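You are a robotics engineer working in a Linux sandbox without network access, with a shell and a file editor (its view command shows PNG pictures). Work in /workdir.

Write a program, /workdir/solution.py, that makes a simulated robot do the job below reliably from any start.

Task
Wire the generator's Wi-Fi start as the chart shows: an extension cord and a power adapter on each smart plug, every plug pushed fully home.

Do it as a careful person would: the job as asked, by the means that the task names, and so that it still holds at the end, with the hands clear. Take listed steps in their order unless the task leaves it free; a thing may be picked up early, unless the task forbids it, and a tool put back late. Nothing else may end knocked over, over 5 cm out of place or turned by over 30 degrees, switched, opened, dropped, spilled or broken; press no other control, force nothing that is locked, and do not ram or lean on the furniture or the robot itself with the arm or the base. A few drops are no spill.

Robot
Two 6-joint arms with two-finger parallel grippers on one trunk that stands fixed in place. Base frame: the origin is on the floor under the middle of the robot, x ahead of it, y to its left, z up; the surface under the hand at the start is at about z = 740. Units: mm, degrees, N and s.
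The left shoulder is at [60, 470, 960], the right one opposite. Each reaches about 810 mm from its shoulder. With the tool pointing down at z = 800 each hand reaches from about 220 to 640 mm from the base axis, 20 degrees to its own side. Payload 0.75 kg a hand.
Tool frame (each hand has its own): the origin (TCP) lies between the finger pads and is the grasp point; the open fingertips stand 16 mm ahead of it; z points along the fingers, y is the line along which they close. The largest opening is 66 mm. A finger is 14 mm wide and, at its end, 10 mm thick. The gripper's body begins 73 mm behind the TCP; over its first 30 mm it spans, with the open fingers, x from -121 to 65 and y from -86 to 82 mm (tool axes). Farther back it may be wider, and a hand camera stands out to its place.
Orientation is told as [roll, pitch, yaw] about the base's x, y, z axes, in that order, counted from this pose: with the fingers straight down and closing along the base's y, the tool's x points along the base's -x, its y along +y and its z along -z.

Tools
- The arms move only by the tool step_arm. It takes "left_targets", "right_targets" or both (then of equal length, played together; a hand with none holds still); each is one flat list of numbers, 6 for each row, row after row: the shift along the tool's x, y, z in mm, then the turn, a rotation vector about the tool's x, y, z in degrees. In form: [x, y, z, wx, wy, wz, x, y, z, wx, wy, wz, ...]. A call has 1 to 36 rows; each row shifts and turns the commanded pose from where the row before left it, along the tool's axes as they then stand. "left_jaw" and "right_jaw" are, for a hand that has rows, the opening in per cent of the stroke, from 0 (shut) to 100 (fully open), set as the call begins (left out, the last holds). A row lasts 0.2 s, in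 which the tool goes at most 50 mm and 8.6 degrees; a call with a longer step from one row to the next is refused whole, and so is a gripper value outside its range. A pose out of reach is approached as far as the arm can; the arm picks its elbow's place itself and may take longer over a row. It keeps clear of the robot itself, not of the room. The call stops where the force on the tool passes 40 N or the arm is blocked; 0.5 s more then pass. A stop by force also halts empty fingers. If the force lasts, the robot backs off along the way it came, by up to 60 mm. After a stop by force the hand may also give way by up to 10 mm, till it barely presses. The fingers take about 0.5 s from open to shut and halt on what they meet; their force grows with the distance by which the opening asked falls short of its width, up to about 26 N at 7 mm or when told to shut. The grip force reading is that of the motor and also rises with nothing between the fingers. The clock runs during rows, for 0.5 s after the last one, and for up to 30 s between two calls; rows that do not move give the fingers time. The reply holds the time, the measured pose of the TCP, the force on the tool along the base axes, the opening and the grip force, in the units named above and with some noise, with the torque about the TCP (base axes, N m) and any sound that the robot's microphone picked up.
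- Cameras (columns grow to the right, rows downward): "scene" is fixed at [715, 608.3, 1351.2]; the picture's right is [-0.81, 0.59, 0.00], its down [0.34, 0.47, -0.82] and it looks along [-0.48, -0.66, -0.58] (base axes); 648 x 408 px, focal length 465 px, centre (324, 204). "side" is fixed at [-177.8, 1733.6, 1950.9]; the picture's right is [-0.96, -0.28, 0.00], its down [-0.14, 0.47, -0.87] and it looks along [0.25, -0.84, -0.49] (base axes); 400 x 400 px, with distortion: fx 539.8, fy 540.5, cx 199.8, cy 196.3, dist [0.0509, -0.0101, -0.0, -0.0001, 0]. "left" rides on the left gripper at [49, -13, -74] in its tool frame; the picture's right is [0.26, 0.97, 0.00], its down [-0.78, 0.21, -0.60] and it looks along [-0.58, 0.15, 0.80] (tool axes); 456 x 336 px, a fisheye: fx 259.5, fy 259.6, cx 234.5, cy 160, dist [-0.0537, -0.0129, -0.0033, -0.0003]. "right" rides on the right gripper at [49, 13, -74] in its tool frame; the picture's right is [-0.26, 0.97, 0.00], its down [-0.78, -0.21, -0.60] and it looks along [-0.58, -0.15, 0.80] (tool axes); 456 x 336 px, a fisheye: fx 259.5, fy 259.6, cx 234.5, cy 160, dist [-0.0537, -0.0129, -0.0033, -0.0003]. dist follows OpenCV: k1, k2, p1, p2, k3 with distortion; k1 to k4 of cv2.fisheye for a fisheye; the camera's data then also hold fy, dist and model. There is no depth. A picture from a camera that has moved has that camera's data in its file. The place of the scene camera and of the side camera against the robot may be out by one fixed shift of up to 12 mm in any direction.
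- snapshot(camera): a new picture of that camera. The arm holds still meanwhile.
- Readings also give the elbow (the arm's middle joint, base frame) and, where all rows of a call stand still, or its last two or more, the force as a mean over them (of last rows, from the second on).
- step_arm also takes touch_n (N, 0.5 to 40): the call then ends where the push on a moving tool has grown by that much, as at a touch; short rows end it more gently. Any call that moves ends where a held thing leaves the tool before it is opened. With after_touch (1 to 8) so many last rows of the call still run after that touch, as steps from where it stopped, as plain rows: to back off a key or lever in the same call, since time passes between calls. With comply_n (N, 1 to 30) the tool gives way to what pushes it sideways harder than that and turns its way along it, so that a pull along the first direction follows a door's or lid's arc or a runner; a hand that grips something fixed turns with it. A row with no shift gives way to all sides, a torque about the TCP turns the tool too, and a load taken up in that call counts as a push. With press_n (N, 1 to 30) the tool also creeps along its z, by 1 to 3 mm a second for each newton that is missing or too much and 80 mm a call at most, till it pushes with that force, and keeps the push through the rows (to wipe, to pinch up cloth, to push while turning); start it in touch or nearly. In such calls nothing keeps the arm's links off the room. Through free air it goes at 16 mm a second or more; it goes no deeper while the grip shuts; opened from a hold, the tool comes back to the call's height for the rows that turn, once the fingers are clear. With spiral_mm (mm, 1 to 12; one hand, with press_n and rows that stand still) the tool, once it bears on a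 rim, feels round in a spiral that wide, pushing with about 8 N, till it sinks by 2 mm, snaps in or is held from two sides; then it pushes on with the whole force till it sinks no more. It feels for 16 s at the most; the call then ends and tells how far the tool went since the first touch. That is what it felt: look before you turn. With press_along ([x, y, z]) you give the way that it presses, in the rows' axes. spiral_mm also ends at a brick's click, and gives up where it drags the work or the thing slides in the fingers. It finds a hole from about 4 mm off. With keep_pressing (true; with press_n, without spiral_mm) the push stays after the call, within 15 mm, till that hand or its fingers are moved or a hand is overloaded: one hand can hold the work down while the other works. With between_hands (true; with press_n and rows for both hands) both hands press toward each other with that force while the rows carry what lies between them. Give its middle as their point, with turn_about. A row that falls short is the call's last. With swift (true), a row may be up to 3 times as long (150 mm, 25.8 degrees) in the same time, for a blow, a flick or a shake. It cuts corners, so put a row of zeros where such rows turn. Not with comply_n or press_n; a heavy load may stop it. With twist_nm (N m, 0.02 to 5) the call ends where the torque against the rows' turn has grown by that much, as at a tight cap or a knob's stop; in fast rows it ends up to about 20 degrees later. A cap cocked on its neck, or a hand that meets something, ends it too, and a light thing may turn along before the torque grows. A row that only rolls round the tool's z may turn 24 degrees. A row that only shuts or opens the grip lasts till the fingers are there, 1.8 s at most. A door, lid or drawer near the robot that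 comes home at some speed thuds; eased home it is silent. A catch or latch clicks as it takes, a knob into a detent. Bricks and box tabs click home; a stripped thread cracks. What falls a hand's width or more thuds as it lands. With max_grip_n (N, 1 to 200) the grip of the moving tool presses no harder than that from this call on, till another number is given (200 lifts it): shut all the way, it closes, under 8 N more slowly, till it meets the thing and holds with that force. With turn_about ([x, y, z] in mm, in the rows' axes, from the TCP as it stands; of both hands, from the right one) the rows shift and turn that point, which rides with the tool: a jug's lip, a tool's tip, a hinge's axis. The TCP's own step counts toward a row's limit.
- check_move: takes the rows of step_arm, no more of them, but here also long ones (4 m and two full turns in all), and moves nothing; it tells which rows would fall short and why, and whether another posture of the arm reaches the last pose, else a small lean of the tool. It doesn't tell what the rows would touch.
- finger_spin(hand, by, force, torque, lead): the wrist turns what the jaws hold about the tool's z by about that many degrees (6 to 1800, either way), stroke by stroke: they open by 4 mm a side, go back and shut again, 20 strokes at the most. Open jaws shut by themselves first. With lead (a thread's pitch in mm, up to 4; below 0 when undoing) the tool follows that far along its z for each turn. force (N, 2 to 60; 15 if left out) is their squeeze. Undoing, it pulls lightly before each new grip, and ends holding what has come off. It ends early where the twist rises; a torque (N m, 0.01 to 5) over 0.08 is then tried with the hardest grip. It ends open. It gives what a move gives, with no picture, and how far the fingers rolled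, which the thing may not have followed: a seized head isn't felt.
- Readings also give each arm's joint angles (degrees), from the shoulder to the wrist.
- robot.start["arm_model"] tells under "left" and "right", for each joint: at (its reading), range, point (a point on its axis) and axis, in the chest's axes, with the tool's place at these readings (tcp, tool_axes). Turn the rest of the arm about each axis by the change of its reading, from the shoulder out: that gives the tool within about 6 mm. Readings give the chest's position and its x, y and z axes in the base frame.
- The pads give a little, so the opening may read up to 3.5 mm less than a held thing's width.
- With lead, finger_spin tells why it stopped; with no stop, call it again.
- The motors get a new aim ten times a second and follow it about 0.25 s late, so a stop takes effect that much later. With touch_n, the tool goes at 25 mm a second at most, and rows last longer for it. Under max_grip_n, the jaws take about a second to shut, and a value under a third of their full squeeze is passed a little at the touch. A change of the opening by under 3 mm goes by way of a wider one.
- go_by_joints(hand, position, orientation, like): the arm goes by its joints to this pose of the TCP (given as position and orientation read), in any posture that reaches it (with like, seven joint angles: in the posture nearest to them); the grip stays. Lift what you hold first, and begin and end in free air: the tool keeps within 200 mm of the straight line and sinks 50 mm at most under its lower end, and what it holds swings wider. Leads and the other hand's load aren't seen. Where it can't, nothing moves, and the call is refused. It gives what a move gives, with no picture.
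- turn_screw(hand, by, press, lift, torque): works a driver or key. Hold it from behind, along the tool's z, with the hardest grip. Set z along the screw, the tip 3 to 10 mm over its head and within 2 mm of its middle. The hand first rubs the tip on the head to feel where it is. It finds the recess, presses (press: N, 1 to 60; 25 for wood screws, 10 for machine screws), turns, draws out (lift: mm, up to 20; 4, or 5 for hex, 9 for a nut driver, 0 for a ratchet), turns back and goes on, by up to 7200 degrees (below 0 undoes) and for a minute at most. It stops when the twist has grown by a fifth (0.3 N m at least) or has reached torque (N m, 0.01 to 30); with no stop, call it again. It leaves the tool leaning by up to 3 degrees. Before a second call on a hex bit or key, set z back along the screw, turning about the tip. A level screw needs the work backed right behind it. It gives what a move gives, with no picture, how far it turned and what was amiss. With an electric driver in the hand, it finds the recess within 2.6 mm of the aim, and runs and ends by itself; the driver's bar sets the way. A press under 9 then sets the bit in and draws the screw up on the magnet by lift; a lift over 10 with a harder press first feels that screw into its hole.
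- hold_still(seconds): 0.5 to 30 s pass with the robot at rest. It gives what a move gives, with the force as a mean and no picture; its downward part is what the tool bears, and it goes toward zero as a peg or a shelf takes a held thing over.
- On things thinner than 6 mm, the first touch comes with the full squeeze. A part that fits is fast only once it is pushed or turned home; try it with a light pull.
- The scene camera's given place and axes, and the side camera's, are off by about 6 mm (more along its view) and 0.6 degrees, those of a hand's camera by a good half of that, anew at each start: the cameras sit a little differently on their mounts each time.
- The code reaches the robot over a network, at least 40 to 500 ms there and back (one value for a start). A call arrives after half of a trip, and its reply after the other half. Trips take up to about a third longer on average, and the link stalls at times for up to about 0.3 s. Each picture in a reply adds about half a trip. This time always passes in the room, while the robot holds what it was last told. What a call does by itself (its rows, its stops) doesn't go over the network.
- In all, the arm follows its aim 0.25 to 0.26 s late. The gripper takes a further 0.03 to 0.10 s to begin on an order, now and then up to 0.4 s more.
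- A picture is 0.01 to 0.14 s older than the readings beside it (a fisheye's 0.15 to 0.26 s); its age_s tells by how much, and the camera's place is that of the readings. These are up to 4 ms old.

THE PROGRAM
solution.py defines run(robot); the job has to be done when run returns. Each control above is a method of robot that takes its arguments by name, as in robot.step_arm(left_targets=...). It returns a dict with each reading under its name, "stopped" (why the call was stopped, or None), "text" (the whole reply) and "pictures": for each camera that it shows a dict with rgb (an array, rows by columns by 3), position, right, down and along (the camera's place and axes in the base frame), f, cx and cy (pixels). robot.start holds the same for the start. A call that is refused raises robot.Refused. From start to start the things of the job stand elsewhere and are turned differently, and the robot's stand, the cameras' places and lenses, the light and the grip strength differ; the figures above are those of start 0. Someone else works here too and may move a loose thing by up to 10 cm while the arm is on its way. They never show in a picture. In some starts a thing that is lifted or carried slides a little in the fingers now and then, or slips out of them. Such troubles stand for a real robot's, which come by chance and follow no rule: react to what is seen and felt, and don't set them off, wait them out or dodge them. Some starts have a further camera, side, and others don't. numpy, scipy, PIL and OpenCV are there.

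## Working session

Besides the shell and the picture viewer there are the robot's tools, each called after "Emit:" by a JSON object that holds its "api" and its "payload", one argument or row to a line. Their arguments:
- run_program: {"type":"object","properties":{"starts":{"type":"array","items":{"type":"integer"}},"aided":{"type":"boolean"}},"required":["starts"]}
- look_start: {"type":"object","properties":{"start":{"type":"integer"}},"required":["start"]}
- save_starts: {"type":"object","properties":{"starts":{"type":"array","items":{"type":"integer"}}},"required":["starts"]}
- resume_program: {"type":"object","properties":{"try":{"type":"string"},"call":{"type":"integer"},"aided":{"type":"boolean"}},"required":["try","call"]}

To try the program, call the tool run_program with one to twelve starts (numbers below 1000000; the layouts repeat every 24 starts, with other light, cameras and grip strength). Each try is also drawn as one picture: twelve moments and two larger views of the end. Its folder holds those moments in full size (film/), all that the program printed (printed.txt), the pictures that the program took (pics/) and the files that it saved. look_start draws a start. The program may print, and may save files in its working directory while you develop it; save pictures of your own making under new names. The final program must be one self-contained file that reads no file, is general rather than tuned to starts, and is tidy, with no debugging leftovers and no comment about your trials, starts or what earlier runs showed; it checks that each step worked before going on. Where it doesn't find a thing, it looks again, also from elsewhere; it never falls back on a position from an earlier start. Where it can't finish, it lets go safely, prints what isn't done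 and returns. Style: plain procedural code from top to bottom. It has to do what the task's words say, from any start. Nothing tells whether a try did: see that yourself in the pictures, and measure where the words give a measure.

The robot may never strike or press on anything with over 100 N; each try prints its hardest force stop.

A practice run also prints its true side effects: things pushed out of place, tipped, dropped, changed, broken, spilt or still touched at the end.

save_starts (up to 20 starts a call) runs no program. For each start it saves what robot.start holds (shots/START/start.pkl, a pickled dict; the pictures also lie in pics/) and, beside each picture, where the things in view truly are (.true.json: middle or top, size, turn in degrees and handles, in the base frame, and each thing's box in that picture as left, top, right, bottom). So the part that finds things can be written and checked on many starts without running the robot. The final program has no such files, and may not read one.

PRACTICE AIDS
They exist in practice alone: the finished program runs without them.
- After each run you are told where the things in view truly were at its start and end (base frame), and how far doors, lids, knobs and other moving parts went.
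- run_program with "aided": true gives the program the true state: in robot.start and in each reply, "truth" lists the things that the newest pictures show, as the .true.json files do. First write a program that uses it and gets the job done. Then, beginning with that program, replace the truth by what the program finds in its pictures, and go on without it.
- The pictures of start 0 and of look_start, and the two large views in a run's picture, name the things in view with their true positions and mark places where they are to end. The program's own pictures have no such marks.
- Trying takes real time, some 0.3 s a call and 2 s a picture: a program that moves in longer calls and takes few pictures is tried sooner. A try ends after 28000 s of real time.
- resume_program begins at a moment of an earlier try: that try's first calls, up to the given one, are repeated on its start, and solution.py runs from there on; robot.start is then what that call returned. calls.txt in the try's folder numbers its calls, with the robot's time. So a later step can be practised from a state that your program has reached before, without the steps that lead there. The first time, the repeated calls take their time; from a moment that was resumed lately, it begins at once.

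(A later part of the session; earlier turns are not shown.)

View /workdir/v/a.png

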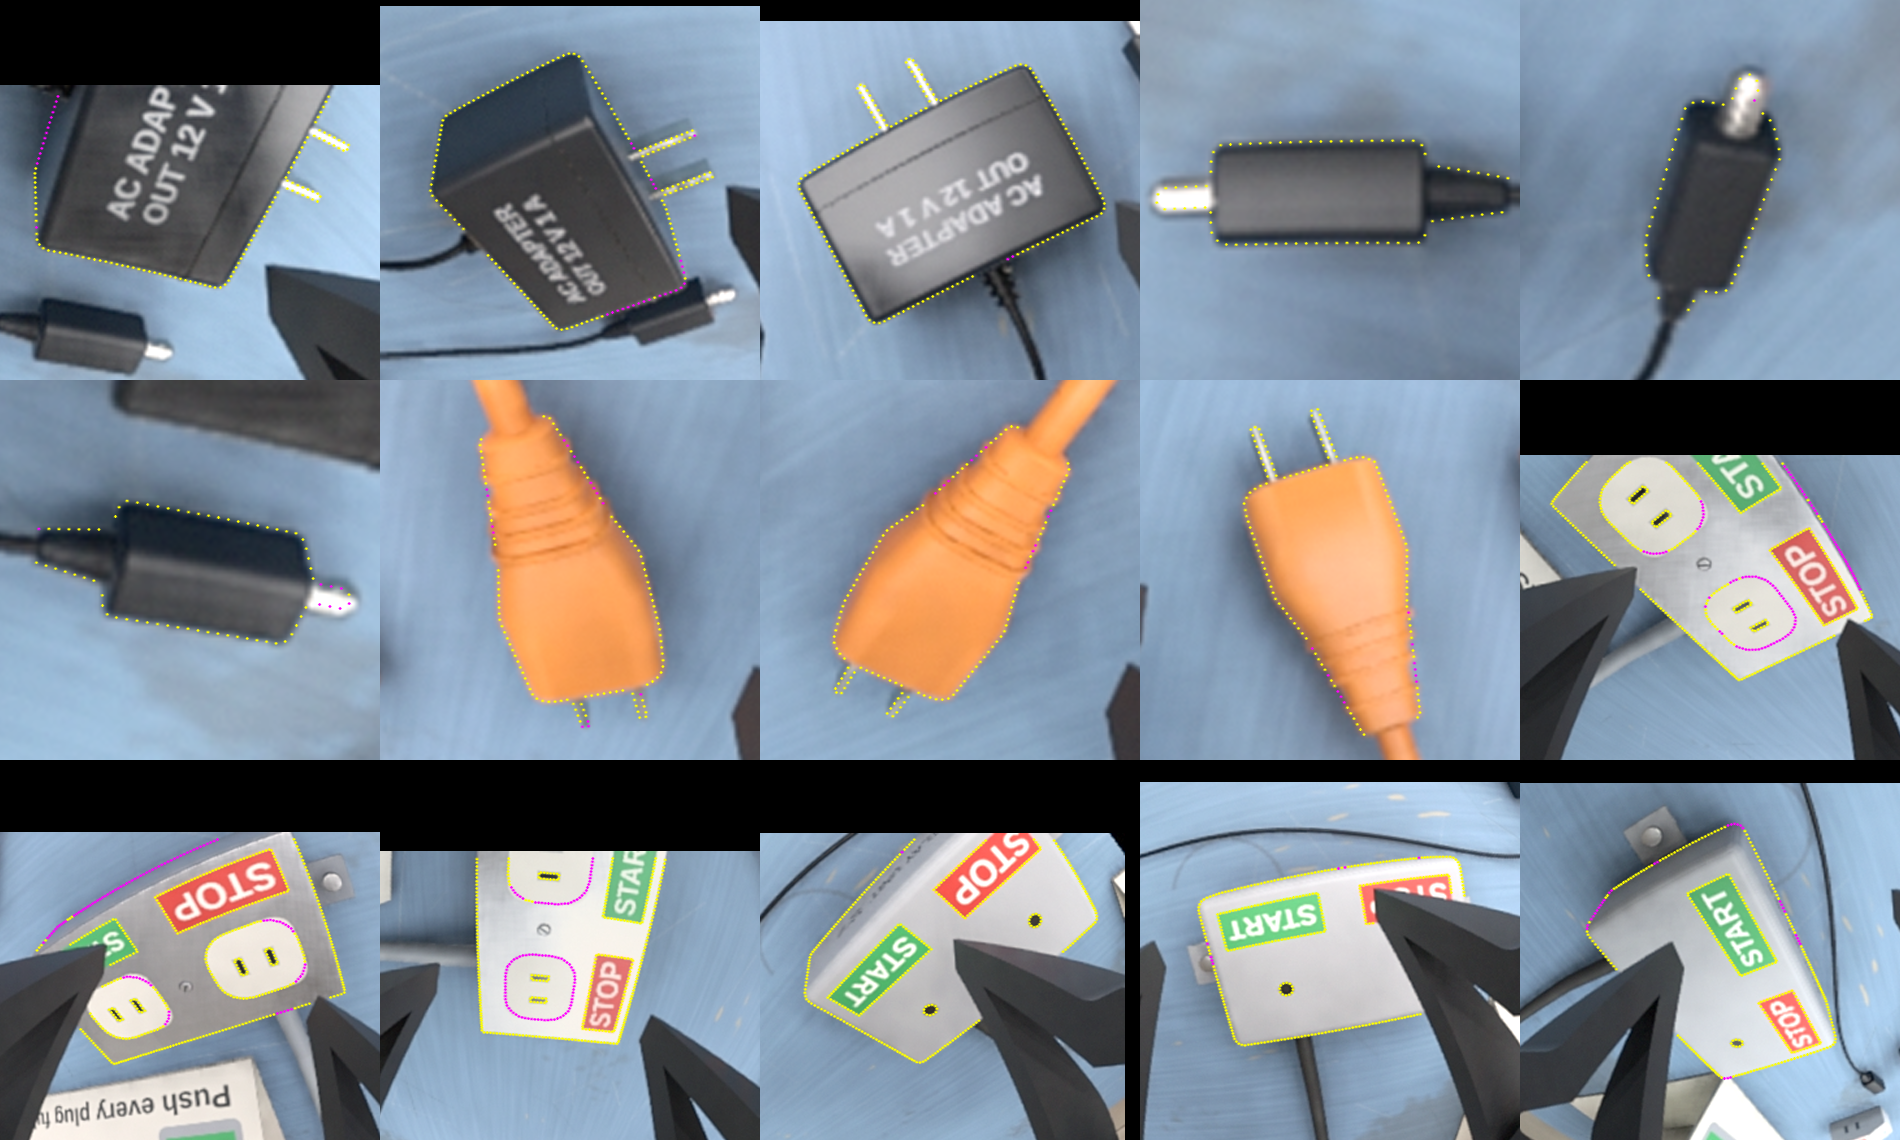

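```bash
cd /workdir; ls; ls src runs; cat src/a_geom.py; cat src/c_vision.py
```

```text
an1.py
ba.py
base0.py
box0.py
col.py
crop.py
devviz.py
e1.py
e2.py
e3.py
fing0.py
fing1.py
joint.py
joint0.pkl
joint1.pkl
joint2.py
kin.py
lib0.py
mont.py
mot0.py
parts1.py
pics
runs
shapes0.py
shots
solution.py
src
start0
stat.py
up.py
v
runs:
003_start0
004_start0
004_start1
005_start0
006_start0

src:
a_geom.py
c_vision.py
import cv2
import numpy as np
from scipy.spatial.transform import Rotation

# ---------------------------------------------------------------- poses

def turn(vector):
    """Rotation matrix of a rotation vector in degrees."""
    return cv2.Rodrigues(np.radians(np.array(vector, float)))[0]


def angles(R):
    """Rotation vector in degrees of a rotation matrix."""
    return Rotation.from_matrix(R[:3, :3]).as_rotvec(degrees=True)


def pose(position=(0, 0, 0), rotation=(0, 0, 0)):
    """4 x 4 pose from a position and a rotation matrix or vector."""
    T = np.eye(4)
    T[:3, :3] = rotation if np.ndim(rotation) == 2 else turn(rotation)
    T[:3, 3] = position
    return T


def inverse(T):
    return pose(-T[:3, :3].T @ T[:3, 3], T[:3, :3].T)


def carry(T, points):
    return np.asarray(points, float) @ T[:3, :3].T + T[:3, 3]


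def step(six):
    """The pose of a small shift and turn, and below its reverse."""
    return pose(six[:3], six[3:])


def offset(T):
    return np.r_[T[:3, 3], angles(T)]


def length(v):
    return float(np.linalg.norm(v))


def wrap(degrees):
    return (degrees + 180) % 360 - 180


def heading(T):
    return np.degrees(np.arctan2(T[1, 0], T[0, 0]))

# ---------------------------------------------------------------- pictures

# Mixes of red, green and blue that are higher inside a material than around it.
MIXES = {'orange': (.6, 0, -.6), 'red': (.8, -.8, 0), 'green': (-.6, 1.2, -.6), 'moss': (-.3, .9, -1.1),
         'black': (-.15, -.15, -.5), 'white': (1.2, 0, -.6), 'bright': (.5, .5, 0), 'hole': (-.4, -.4, 0)}
BENCH_COLOUR = np.array([.8, 1., 1.21])


def develop(picture):
    """A picture with its colours scaled to those of the bench, and its lens."""
    rgb = np.asarray(picture['rgb'], np.float32)
    r, g, b = cv2.split(rgb + 6)
    bench = (b > 1.25 * r) & (g > 1.08 * r) & (b > 1.03 * g) & (g > 50)
    level = np.median(rgb[bench], axis=0) if bench.mean() > .02 else BENCH_COLOUR * 130
    gain = BENCH_COLOUR / level
    if level[2] > 235:
        gain[:] = gain[1]
    return {'rgb': rgb * gain.astype(np.float32), 'maps': {},
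            'f': np.array([picture['f'], picture['fy']]), 'centre': np.array([picture['cx'], picture['cy']]),
            'dist': np.array(picture['dist'], float), 'blank': cv2.dilate(blank_corners(rgb), np.ones((9, 9)))}


def blank_corners(rgb):
    """Where the picture ends: its rim and the corners outside the lens's circle."""
    rows, cols = np.indices(rgb.shape[:2])
    outside = np.hypot(rows - rgb.shape[0] / 2, cols - rgb.shape[1] / 2) > 246
    outside[[0, -1]] = outside[:, [0, -1]] = True
    return outside.astype(np.uint8)


def mix_map(view, mix, blur=.6):
    if (mix, blur) not in view['maps']:
        view['maps'][mix, blur] = cv2.GaussianBlur(view['rgb'] @ np.float32(MIXES[mix]), (0, 0), blur)
    return view['maps'][mix, blur]


def sample(image, pixels):
    flat = np.float32(pixels).reshape(-1, 2)
    count = len(flat)
    flat = np.resize(flat, (count // 256 + 1, 256, 2))
    values = cv2.remap(image, flat, None, cv2.INTER_LINEAR, borderMode=cv2.BORDER_REPLICATE)
    return values.reshape(-1, *image.shape[2:])[:count].reshape(*pixels.shape[:-1], *image.shape[2:])


def project(view, points):
    """Pixels of points given in the camera's axes."""
    across = np.hypot(points[..., 0], points[..., 1]) + 1e-9
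    angle = np.minimum(np.arctan2(across, points[..., 2]), 1.45)
    bent = angle * np.polyval(np.r_[view['dist'][::-1], 1], angle ** 2)
    return points[..., :2] * (bent / across)[..., None] * view['f'] + view['centre']


def rays(view, pixels):
    flat = (np.asarray(pixels, float) - view['centre']) / view['f']
    bent = np.hypot(flat[..., 0], flat[..., 1]) + 1e-9
    angle = bent
    for _ in range(8):
        angle = np.minimum(bent / np.polyval(np.r_[view['dist'][::-1], 1], angle ** 2), 1.45)
    return np.concatenate([flat * (np.sin(angle) / bent)[..., None], np.cos(angle)[..., None]], -1)


def in_picture(view, pixels):
    return sample(view['blank'], pixels) == 0


# ---------------------------------------------------------------- fitting shapes to pictures

def rim(points):
    """Indices of the corners on the outline of a convex solid, and the planes through the lens that bound it."""
    flat = points[:, :2] / np.maximum(points[:, 2:], .1 * np.hypot(points[:, :1], points[:, 1:2]) + 1e-3)
    corners = cv2.convexHull(np.float32(flat), returnPoints=False)[:, 0]
    lines = np.c_[flat[corners], np.ones(len(corners))]
    planes = np.cross(lines, np.roll(lines, -1, 0))
    return corners, planes / (np.linalg.norm(planes, axis=1, keepdims=True) + 1e-12)


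def covers(shape, T):
    """What a shape at T in the camera's axes hides."""
    solids = [carry(T, solid) for solid, _ in shape['solids']]
    return [rim(points)[1] for points in solids if points[:, 2].max() > 5]


def hidden(points, covering, margin):
    """Which points lie in the picture within the given outlines, widened by a margin in radians."""
    directions = points / np.linalg.norm(points, axis=-1, keepdims=True)
    result = np.zeros(points.shape[:-1], bool)
    for planes in covering:
        result |= (directions @ planes.T).min(-1) > -margin
    return result


def outline(view, shape, T, covering=(), spacing=3.):
    """Points on the visible edges of a shape at T: in its own axes, in pixels, with the outward normal."""
    solids = [(solid, mix, *rim(carry(T, solid))) for solid, mix in shape['solids']]
    eye = inverse(T)[:3, 3]
    loops = [(solid[corners], mix, [s[3] for s in solids if s[0] is not solid])
             for solid, mix, corners, _ in solids if mix]
    for mark, mix in shape['marks']:
        facing = np.cross(mark, np.roll(mark, -1, 0)).sum(0)
        sight = eye - mark.mean(0)
        if facing @ sight > .25 * length(facing) * length(sight):
            loops.append((mark[::-1], mix, []))
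    found = []
    for number, (loop, mix, others) in enumerate(loops):
        sides = np.roll(loop, -1, 0) - loop
        pixels = project(view, carry(T, loop))
        run = np.r_[0, np.cumsum(np.linalg.norm(np.roll(pixels, -1, 0) - pixels, axis=1) + 1e-6)]
        count = int(np.clip(run[-1] / spacing, 6, 300))
        place = np.interp((np.arange(count) + .5) * run[-1] / count, run, np.arange(len(run)))
        side = place.astype(int)
        points = loop[side] + sides[side] * (place - side)[:, None]
        seen = carry(T, points)
        pixels = project(view, seen)
        along = project(view, carry(T, points + sides[side] * 1e-3)) - pixels
        normals = along[:, ::-1] * [1, -1] / (np.linalg.norm(along, axis=1, keepdims=True) + 1e-12)
        own = ~hidden(seen, others, .004)
        shown = in_picture(view, pixels) & ~hidden(seen, covering, .012) & (seen[:, 2] > 10)
        found.append((points[own], pixels[own], normals[own], np.full(own.sum(), mix), shown[own],
                      np.full(own.sum(), number)))
    points, pixels, normals, mixes, shown, numbers = (np.concatenate(part) for part in zip(*found))
    return {'points': points[shown], 'pixels': pixels[shown], 'normals': normals[shown], 'mixes': mixes[shown],
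            'loops': numbers[shown], 'share': shown.mean()}


def find_edges(view, edge, reach):
    """For each outline point, how far outward the picture's edge lies, and how clear it is (0 to 1)."""
    shifts = np.arange(-2 * reach - 1.5, 2 * reach + 1.6, .5)
    lines = edge['pixels'][:, None] + edge['normals'][:, None] * shifts[:, None]
    profile = np.zeros(lines.shape[:2], np.float32)
    for mix in set(edge['mixes']):
        chosen = edge['mixes'] == mix
        profile[chosen] = sample(mix_map(view, mix), lines[chosen])
    drop = profile[:, :-3] - profile[:, 3:]
    shifts = (shifts[:-3] + shifts[3:]) / 2
    before, middle, after = drop[:, :-2], drop[:, 1:-1], drop[:, 2:]
    merit = np.where((middle >= before) & (middle > after), np.clip(middle, 0, .3), 0)
    best = np.argmax(merit * np.exp(-.5 * (shifts[1:-1] / reach) ** 2), axis=1)
    row = np.arange(len(best))
    a, b, c = before[row, best], middle[row, best], after[row, best]
    fine = np.clip(.25 * (c - a) / np.maximum(2 * b - a - c, 1e-6), -.25, .25)
    return shifts[1:-1][best] + fine, np.clip((merit[row, best] - .02) / .1, 0, 1)


def edge_equations(view, shape, T, covering, reach):
    """Normal equations for a step of the shape in its own axes, and how well its outline matches."""
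    edge = outline(view, shape, T, covering)
    if len(edge['points']) < 8:
        return np.zeros((6, 6)), np.zeros(6), 0., 0.
    miss, clear = find_edges(view, edge, reach)
    seen = carry(T, edge['points'])
    slope = np.stack([np.sum((project(view, seen + .01 * T[:3, i]) - edge['pixels']) * edge['normals'], 1)
                      for i in range(3)], 1) / .01
    J = np.c_[slope, np.radians(np.cross(edge['points'], slope))]
    weight = clear / (1 + (miss / (.6 * reach)) ** 2) ** 2 / (.7 + .35 * reach) ** 2
    match = np.mean(clear * np.exp(-.5 * miss ** 2))
    return (J.T * weight) @ J, (J.T * weight) @ miss, match, edge['share']


def fit(view, shape, T, spread, covering=(), prior=None, reaches=(5, 4, 3, 2, 1.5, 1, 1)):
    """Refines a shape's pose in the camera's axes. The prior pose holds within the spread (mm, degrees)."""
    prior = T if prior is None else prior
    stiffness = np.diag(1 / np.square(np.array(spread, float)))
    for reach in reaches:
        H, g, match, share = edge_equations(view, shape, T, covering, reach)
        T = T @ step(np.linalg.solve(H + stiffness, g + stiffness @ offset(inverse(T) @ prior)))
    return {'T': T, 'match': match, 'share': share, 'H': H}


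def search(view, shape, poses, radius, covering=(), keep=4):
    """The best matches among the given poses, each shifted across the picture by up to radius pixels."""
    stride = 2 if radius < 40 else 3
    grid = np.arange(-(radius // stride), radius // stride + 1, dtype=int) * stride
    shifts = np.stack(np.meshgrid(grid, grid), -1).reshape(-1, 2)
    shifts = shifts[np.hypot(*shifts.T) <= radius]
    pad = int(radius) + 2
    width = view['blank'].shape[1] + 2 * pad
    slopes, results = {}, []
    for T in poses:
        edge = outline(view, shape, T, covering, spacing=5.)
        if len(edge['points']) < 8:
            continue
        index = (np.round(edge['pixels']).astype(int) + pad) @ [1, width]
        total = 0
        for mix in set(edge['mixes']):
            if mix not in slopes:
                smooth = mix_map(view, mix, 1.5)
                slopes[mix] = [np.pad(np.gradient(smooth, axis=axis) * (view['blank'] == 0), pad).ravel()
                               for axis in (1, 0)]
            chosen = edge['mixes'] == mix
            where = index[chosen, None] + shifts @ [1, width]
            dx, dy = slopes[mix][0][where], slopes[mix][1][where]
            nx, ny = np.float32(edge['normals'][chosen].T[..., None])
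            drop = -(dx * nx + dy * ny) - .7 * np.abs(dx * ny - dy * nx)
            total = total + np.clip(drop / .05, 0, 1).sum(0)
        best = np.argmax(total)
        middle = carry(T, edge['points'].mean(0))
        moved = rays(view, project(view, middle) + shifts[best]) * length(middle)
        results.append((total[best] / (len(index) + 8), pose(moved - middle) @ T))
    return [T for _, T in sorted(results, key=lambda result: -result[0])[:keep]]
```

```bash
cd /workdir; cat base0.py kin.py mot0.py shapes0.py devviz.py mont.py
```

```text
import numpy as np, pickle, time, os
from scipy.spatial.transform import Rotation as Rot
np.set_printoptions(precision=1, suppress=True, linewidth=150)
R0 = np.diag([-1., 1., -1.])
def rpy(o): return Rot.from_euler('xyz', o, degrees=True).as_matrix() @ R0
def rv(v): return Rot.from_rotvec(v, degrees=True).as_matrix()
def lg(R): return Rot.from_matrix(R).as_rotvec(degrees=True)
def tool(yaw, tilt):
    return rv([0,0,yaw]) @ rv([0,tilt,0]) @ R0
S={}
LOG=[]
def init(robot):
    S['r']=robot; S['last']=robot.start
    for h in ('left','right'):
        S[h]=[np.array(robot.start[h+'_position'],float), rpy(robot.start[h+'_orientation'])]
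def pose(h):
    r=S['last']; return np.array(r[h+'_position'],float), rpy(r[h+'_orientation'])
def rows_to(h,p,R,mm=30,deg=7,n=None):
    p0,Ra=S[h]; w=lg(Ra.T@R)
    n=n or max(1,int(np.ceil(max(np.linalg.norm(p-p0)/mm,np.linalg.norm(w)/deg))))
    rows=[];Rc=Ra
    for i in range(n):
        rows+=list(Rc.T@(p-p0)/n)+list(w/n); Rc=Rc@rv(w/n)
    return [float(x) for x in rows]
def go(h,p,R,mm=30,deg=7,pad=0,**kw):
    p=np.array(p,float)
    rows=rows_to(h,p,R,mm,deg)+[0.]*6*pad
    t=time.time()
    r=S['r'].step_arm(**{h+'_targets':rows},**kw); S['last']=r; S[h]=[p,R]
    q,Q=pose(h)
    print(h,'cmd',p,'err',q-p,'rot',lg(Q@R.T),'F',r[h+'_force'],'j',r[h+'_joint angles'],'stop',r['stopped'],'pics',list(r['pictures']),'t',r['time'],'real %.1f'%(time.time()-t))
    return r
def snap(c,tag=''):
    t=time.time()
    r=S['r'].snapshot(camera=c)
    LOG.append(dict(tag=tag,cam=c,pic=r['pictures'][c],read={k:v for k,v in S['last'].items() if k not in('pictures',)},truth=r.get('truth')))
    return r
def save():
    pickle.dump(LOG,open('log.pkl','wb'))
SIDE = {'left': 1., 'right': -1.}
def rot(axis, a):
    c, s = np.cos(a), np.sin(a)
    i, j = (axis + 1) % 3, (axis + 2) % 3
    R = np.eye(3); R[i, i] = R[j, j] = c; R[j, i] = s; R[i, j] = -s
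    return R
TOOLFRAME = np.array([[0., 0, 1], [0, 1, 0], [-1, 0, 0]])
def fk(h, q):
    """q: 6 angles in rad, all right-handed. Returns p, R, Jacobian (mm, rad)."""
    p = np.array([60., 470 * SIDE[h], 960.]); R = np.eye(3)
    links = [(2, (0, 0, 0)), (1, (60, 0, 300)), (1, (0, 0, 0)), (0, (300, 0, 0)), (1, (0, 0, 0)), (0, (200, 0, 0))]
    P, A = [], []
    for (ax, d), a in zip(links, q):
        P.append(p); A.append(R[:, ax])
        R = R @ rot(ax, a); p = p + R @ d
    A = np.array(A)
    return p, R @ TOOLFRAME, np.vstack([np.cross(A, p - np.array(P)).T, A.T])
def q_of(h, j):
    s = -SIDE[h]
    return np.radians([s * j[0], j[1], j[3] - 90, s * j[4], j[5], s * j[6]])
def ik(h, p, R, q):
    q = np.array(q, float)
    for _ in range(50):
        a, A, J = fk(h, q)
        e = np.r_[p - a, np.radians(lg(R @ A.T)) * 200]
        J[3:] *= 200
        d = np.linalg.solve(J.T @ J + 1. * np.eye(6), J.T @ e)
        q += d / max(1, np.abs(d).max() / .3)
        if np.abs(e).max() < 1e-3: break
    return q
LO=np.radians([-173,-102,-86,-173,-103,-173]); HI=np.radians([173,69,86,173,124,173])
def seed(h,p,R):
    w=p-200*R[:,2]-np.array([60,470*SIDE[h],960.])
    q0=np.arctan2(w[1],w[0]); r=np.hypot(w[0],w[1]); d=np.hypot(r,w[2]); L=np.hypot(60,300)
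    if d>L+299 or d<60: return None
    a=np.arccos((L*L+d*d-300**2)/(2*L*d)); b=np.arccos((L*L+300**2-d*d)/(2*L*300))
    q1=np.pi/2-(np.arctan2(w[2],r)+a)-np.arctan2(60,300)
    q2=np.pi/2-b+np.arctan2(60,300)
    M=(rot(2,q0)@rot(1,q1+q2)).T@R@TOOLFRAME.T
    e=Rot.from_matrix(M).as_euler('XYX')
    q=np.r_[q0,q1,q2,e]
    return q if np.all(q>LO) and np.all(q<HI) else None
def qcmd(h):
    return ik(h,*S[h],q_of(h,S['last'][h+'_joint angles']))
def play(h,poses,**kw):
    p0,Ra=S[h]; rows=[]
    for p,R in poses:
        rows.append(list(Ra.T@(p-p0))+list(lg(Ra.T@R))); p0,Ra=p,R
    for i in range(0,len(rows),36):
        r=S['r'].step_arm(**{h+'_targets':[float(x) for w in rows[i:i+36] for x in w]},**kw); S['last']=r
        if r['stopped'] or 'out of reach' in r['text']:
            print('STOP',r['stopped'],[l for l in r['text'].split('\n') if 'reach' in l]); S[h]=list(pose(h)); return r
    S[h]=[p0,Ra]; return r
def jgo(h,p,R,**kw):
    qa=qcmd(h); qb=seed(h,np.array(p,float),R)
    n=1
    while True:
        P=[fk(h,qa+(qb-qa)*t)[:2] for t in np.linspace(0,1,n+1)]
        if all(np.linalg.norm(a[0]-b[0])<40 and np.linalg.norm(lg(a[1].T@b[1]))<8 for a,b in zip(P,P[1:])): break
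        n+=1
    zmin=min(P[0][0][2],P[-1][0][2])
    P=[(np.r_[a[:2],max(a[2],zmin)],A) for a,A in P]
    return play(h,P[1:]+[P[-1]],**kw)
def ring(x, wide, high, radius, y=0., z=0.):
    """A rectangle with rounded corners across the x axis; wide and high are its half sizes."""
    return [(x, y + sy * (wide - radius + radius * np.cos(a)), z + sz * (high - radius + radius * np.sin(a)))
            for sy in (1, -1) for sz in (1, -1) for a in np.radians([0, 22.5, 45, 67.5, 90])]
def block(back, front, wide, high, radius, y=0., z=0.):
    """A box with all edges rounded."""
    return np.array([point for x, way in ((back, 1), (front, -1)) for a in np.radians([0, 30, 60, 85])
                     for cut in [radius * (1 - np.cos(a))]
                     for point in ring(x + way * radius * (1 - np.sin(a)), wide - cut, high - cut, radius - cut, y, z)])
def patch(x0, x1, y0, y1, z):
    return np.array([(x0, y0, z), (x1, y0, z), (x1, y1, z), (x0, y1, z)], float)
def blades(P):
    return [(patch(0,P['bl'],y-P['bt'],y+P['bt'],P['bh']), 'white') for y in (-P['bs'], P['bs'])]
def slots(x,way,P,y0=0,z0=0):
    return [(np.array([(x,y0+y-P['sw'],z0-P['sh']),(x,y0+y+P['sw'],z0-P['sh']),(x,y0+y+P['sw'],z0+P['sh']),(x,y0+y-P['sw'],z0+P['sh'])])[::way],'hole') for y in (-6.35,6.35)]
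def finger_shape(o):
    V=np.array([[-1.87,.1,17.02],[8.17,.1,17.02],[7.62,2.09,18.13],[-26.31,6.75,-52],[14,7.75,-45],[19.68,26,-40],[-10,20,-52]])+[0,o/2,0]
    B=np.array([[x,y,z] for x,z in ((24,-40),(31,-52),(25,-75),(-20,-75),(-22,-52)) for y in (7,32)])+[0,o/2,0]
    return {'solids':[(V,'black'),(V*[1,-1,1],'black'),(B,None),(B*[1,-1,1],None)],'marks':[]}
def cord(P,kind):
    col='orange' if 'orange' in kind else 'moss'
    body=np.array(ring(0,P['w0']-P['e'],P['h0']-P['e'],P['r0']-P['e'])+ring(-P['e'],P['w0'],P['h0'],P['r0'])+ring(P['x1'],P['w1'],P['h1'],P['r1'])+ring(P['x2'],P['w2'],P['h2'],P['r2']))
    tail=np.array(ring(P['x2'],P['w3'],P['h3'],P['r2'])+ring(P['x4'],P['w4'],P['w4'],P['w4']))
    lead=np.array(ring(-50,4,4,4)+ring(-60,5,5,5))
    plug='plug' in kind
    return {'solids':[(body,col),(tail,col),(lead,None)]+(blades(P) if plug else []),'marks':[] if plug else slots(0,1,P)}
def smart(P,kind):
    mid=(P['ya']+P['yb'])/2; hw=(P['yb']-P['ya'])/2
    a=block(P['xb'],0,(P['ys']+P['r']-P['ya'])/2,(P['zt']-P['zb'])/2,P['r'],(P['ys']+P['r']+P['ya'])/2,(P['zt']+P['zb'])/2)
    b=block(P['xb']+P['tx'],-P['tx'],hw-1,(P['ze']-P['zb2'])/2,P['r'],mid+1,(P['ze']+P['zb2'])/2)
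    return {'solids':[(np.vstack([a,b]),'white')]+blades(P),'marks':[(patch(P['t0'],P['t1'],P['t2'],P['t3'],P['zt']+P['tz']),kind)]+slots(P['xb'],-1,P,P['sy'],P['sz'])}
def adapter(P,kind):
    return {'solids':[(block(P['xb'],0,P['w'],P['h'],P['r'],P['y'],P['z']),'black'),(np.array(ring(P['xb'],3.5,3.5,3.5)+ring(-47,2.5,2.5,2.5)),None)]+blades(P),'marks':[]}
def barrel(P,kind):
    body=np.array(ring(0,P['w']-P['e'],P['w']-P['e'],P['r']-P['e'])+ring(-P['e'],P['w'],P['w'],P['r'])+ring(P['xb']+P['e'],P['w'],P['w'],P['r'])+ring(P['xb'],P['w']-P['e'],P['w']-P['e'],P['r']-P['e']))
    tail=np.array(ring(P['xb'],P['r1'],P['r1'],P['r1'])+ring(P['xt'],P['r2'],P['r2'],P['r2']))
    tip=np.array(ring(0,P['rt'],P['rt'],P['rt'])+ring(P['l']-1.2,P['rt'],P['rt'],P['rt'])+ring(P['l'],P['re'],P['re'],P['re']))
    return {'solids':[(body,'black'),(tail,'black'),(tip,'white'),(np.array(ring(P['xt']+1,1.6,1.6,1.6)+ring(P['xt']-6,2,2,2)),None)],'marks':[]}

def flat_ring(x,y,z,lx,ly,r):
    a=np.radians([0,22.5,45,67.5,90]);o=[]
    for k,(sx,sy) in enumerate([(1,1),(-1,1),(-1,-1),(1,-1)]):
        o+=[(x+sx*(lx-r)+r*np.cos(b+k*np.pi/2),y+sy*(ly-r)+r*np.sin(b+k*np.pi/2),z) for b in a]
    return np.array(o)
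def box(P,kind):
    M=[(patch(P['l0'],P['l1'],s*P['s']-P['lw'],s*P['s']+P['lw'],P['lz']),c) for s,c in((-1,'green'),(1,'red'))]
    for s in(-1,1):
        if kind=='outlet':
            M+=[(patch(-P['sh'],P['sh'],s*P['s']+y-P['sw'],s*P['s']+y+P['sw'],0),'hole') for y in(-P['ss'],P['ss'])]
            M+=[(flat_ring(0,s*P['s'],P['fz'],P['fx'],P['fy'],P['fr']),'bright')]
        else: M+=[(flat_ring(0,s*P['s'],0,P['hr'],P['hr'],P['hr']-.001),'hole')]
    return {'solids':[(block(P['x0'],P['x1'],P['w'],(P['H']+P['lz'])/2,P['r'],0,(P['lz']-P['H'])/2),'white')],'marks':M}
def draw(view, items, s=2, box=None):
    im=np.clip(view['rgb'][...,::-1]*150,0,255)
    im=(255*(im/255)**.75).astype('uint8')
    im=cv2.resize(im,None,fx=s,fy=s,interpolation=cv2.INTER_CUBIC)
    allp=[]
    for it in items:
        shape,T=it[:2]; cov=it[2] if len(it)>2 else ()
        e=outline(view,shape,T,cov,spacing=2.5)
        if not len(e['pixels']): continue
        m,c=find_edges(view,e,1.)
        for p,mm,cc in zip(e['pixels'],m,c):
            col=(0,255,255) if cc>.3 and abs(mm)<1 else (255,0,255)
            cv2.circle(im,tuple(np.round(((p+.5)*s-.5)*16).astype(int)),12,col,-1,cv2.LINE_AA,4)
        allp.append(e['pixels'])
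    if box:
        p=np.vstack(allp) if allp else np.array([[228,100.]]); c=((p.min(0)+p.max(0))/2*s).astype(int)
        im=np.pad(im,((box,box),(box,box),(0,0)))[c[1]+box//2:c[1]+box//2+box,c[0]+box//2:c[0]+box//2+box].copy()
    return im
def campose(pic):
    R=np.array([pic['right'],pic['down'],pic['along']]).T
    u,_,vt=np.linalg.svd(R)
    return pose(pic['position'],u@vt)
def tcp(read,h):
    return pose(read[h+'_position'],Rotation.from_euler('xyz',read[h+'_orientation'],degrees=True).as_matrix()@np.diag([-1.,1,-1]))
import sys,cv2,numpy as np
def mont(ims,cols,out,s=1.0,labels=None):
    ims=[cv2.imread(i) if isinstance(i,str) else i for i in ims]
    ims=[cv2.resize(i,None,fx=s,fy=s,interpolation=cv2.INTER_CUBIC) if s!=1 else i.copy() for i in ims]
    h=max(i.shape[0] for i in ims);w=max(i.shape[1] for i in ims)
    rows=(len(ims)+cols-1)//cols
    M=np.zeros((rows*h,cols*w,3),np.uint8)
    for k,i in enumerate(ims):
        if labels: cv2.putText(i,str(labels[k]),(5,18),0,0.55,(0,255,255),1,cv2.LINE_AA)
        M[k//cols*h:k//cols*h+i.shape[0],k%cols*w:k%cols*w+i.shape[1]]=i
    cv2.imwrite(out,M)
if __name__=='__main__':
    f=sys.argv[4:]
    mont(f,int(sys.argv[2]),sys.argv[1],float(sys.argv[3]),[x.split('/')[-1][:-4] for x in f])
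```

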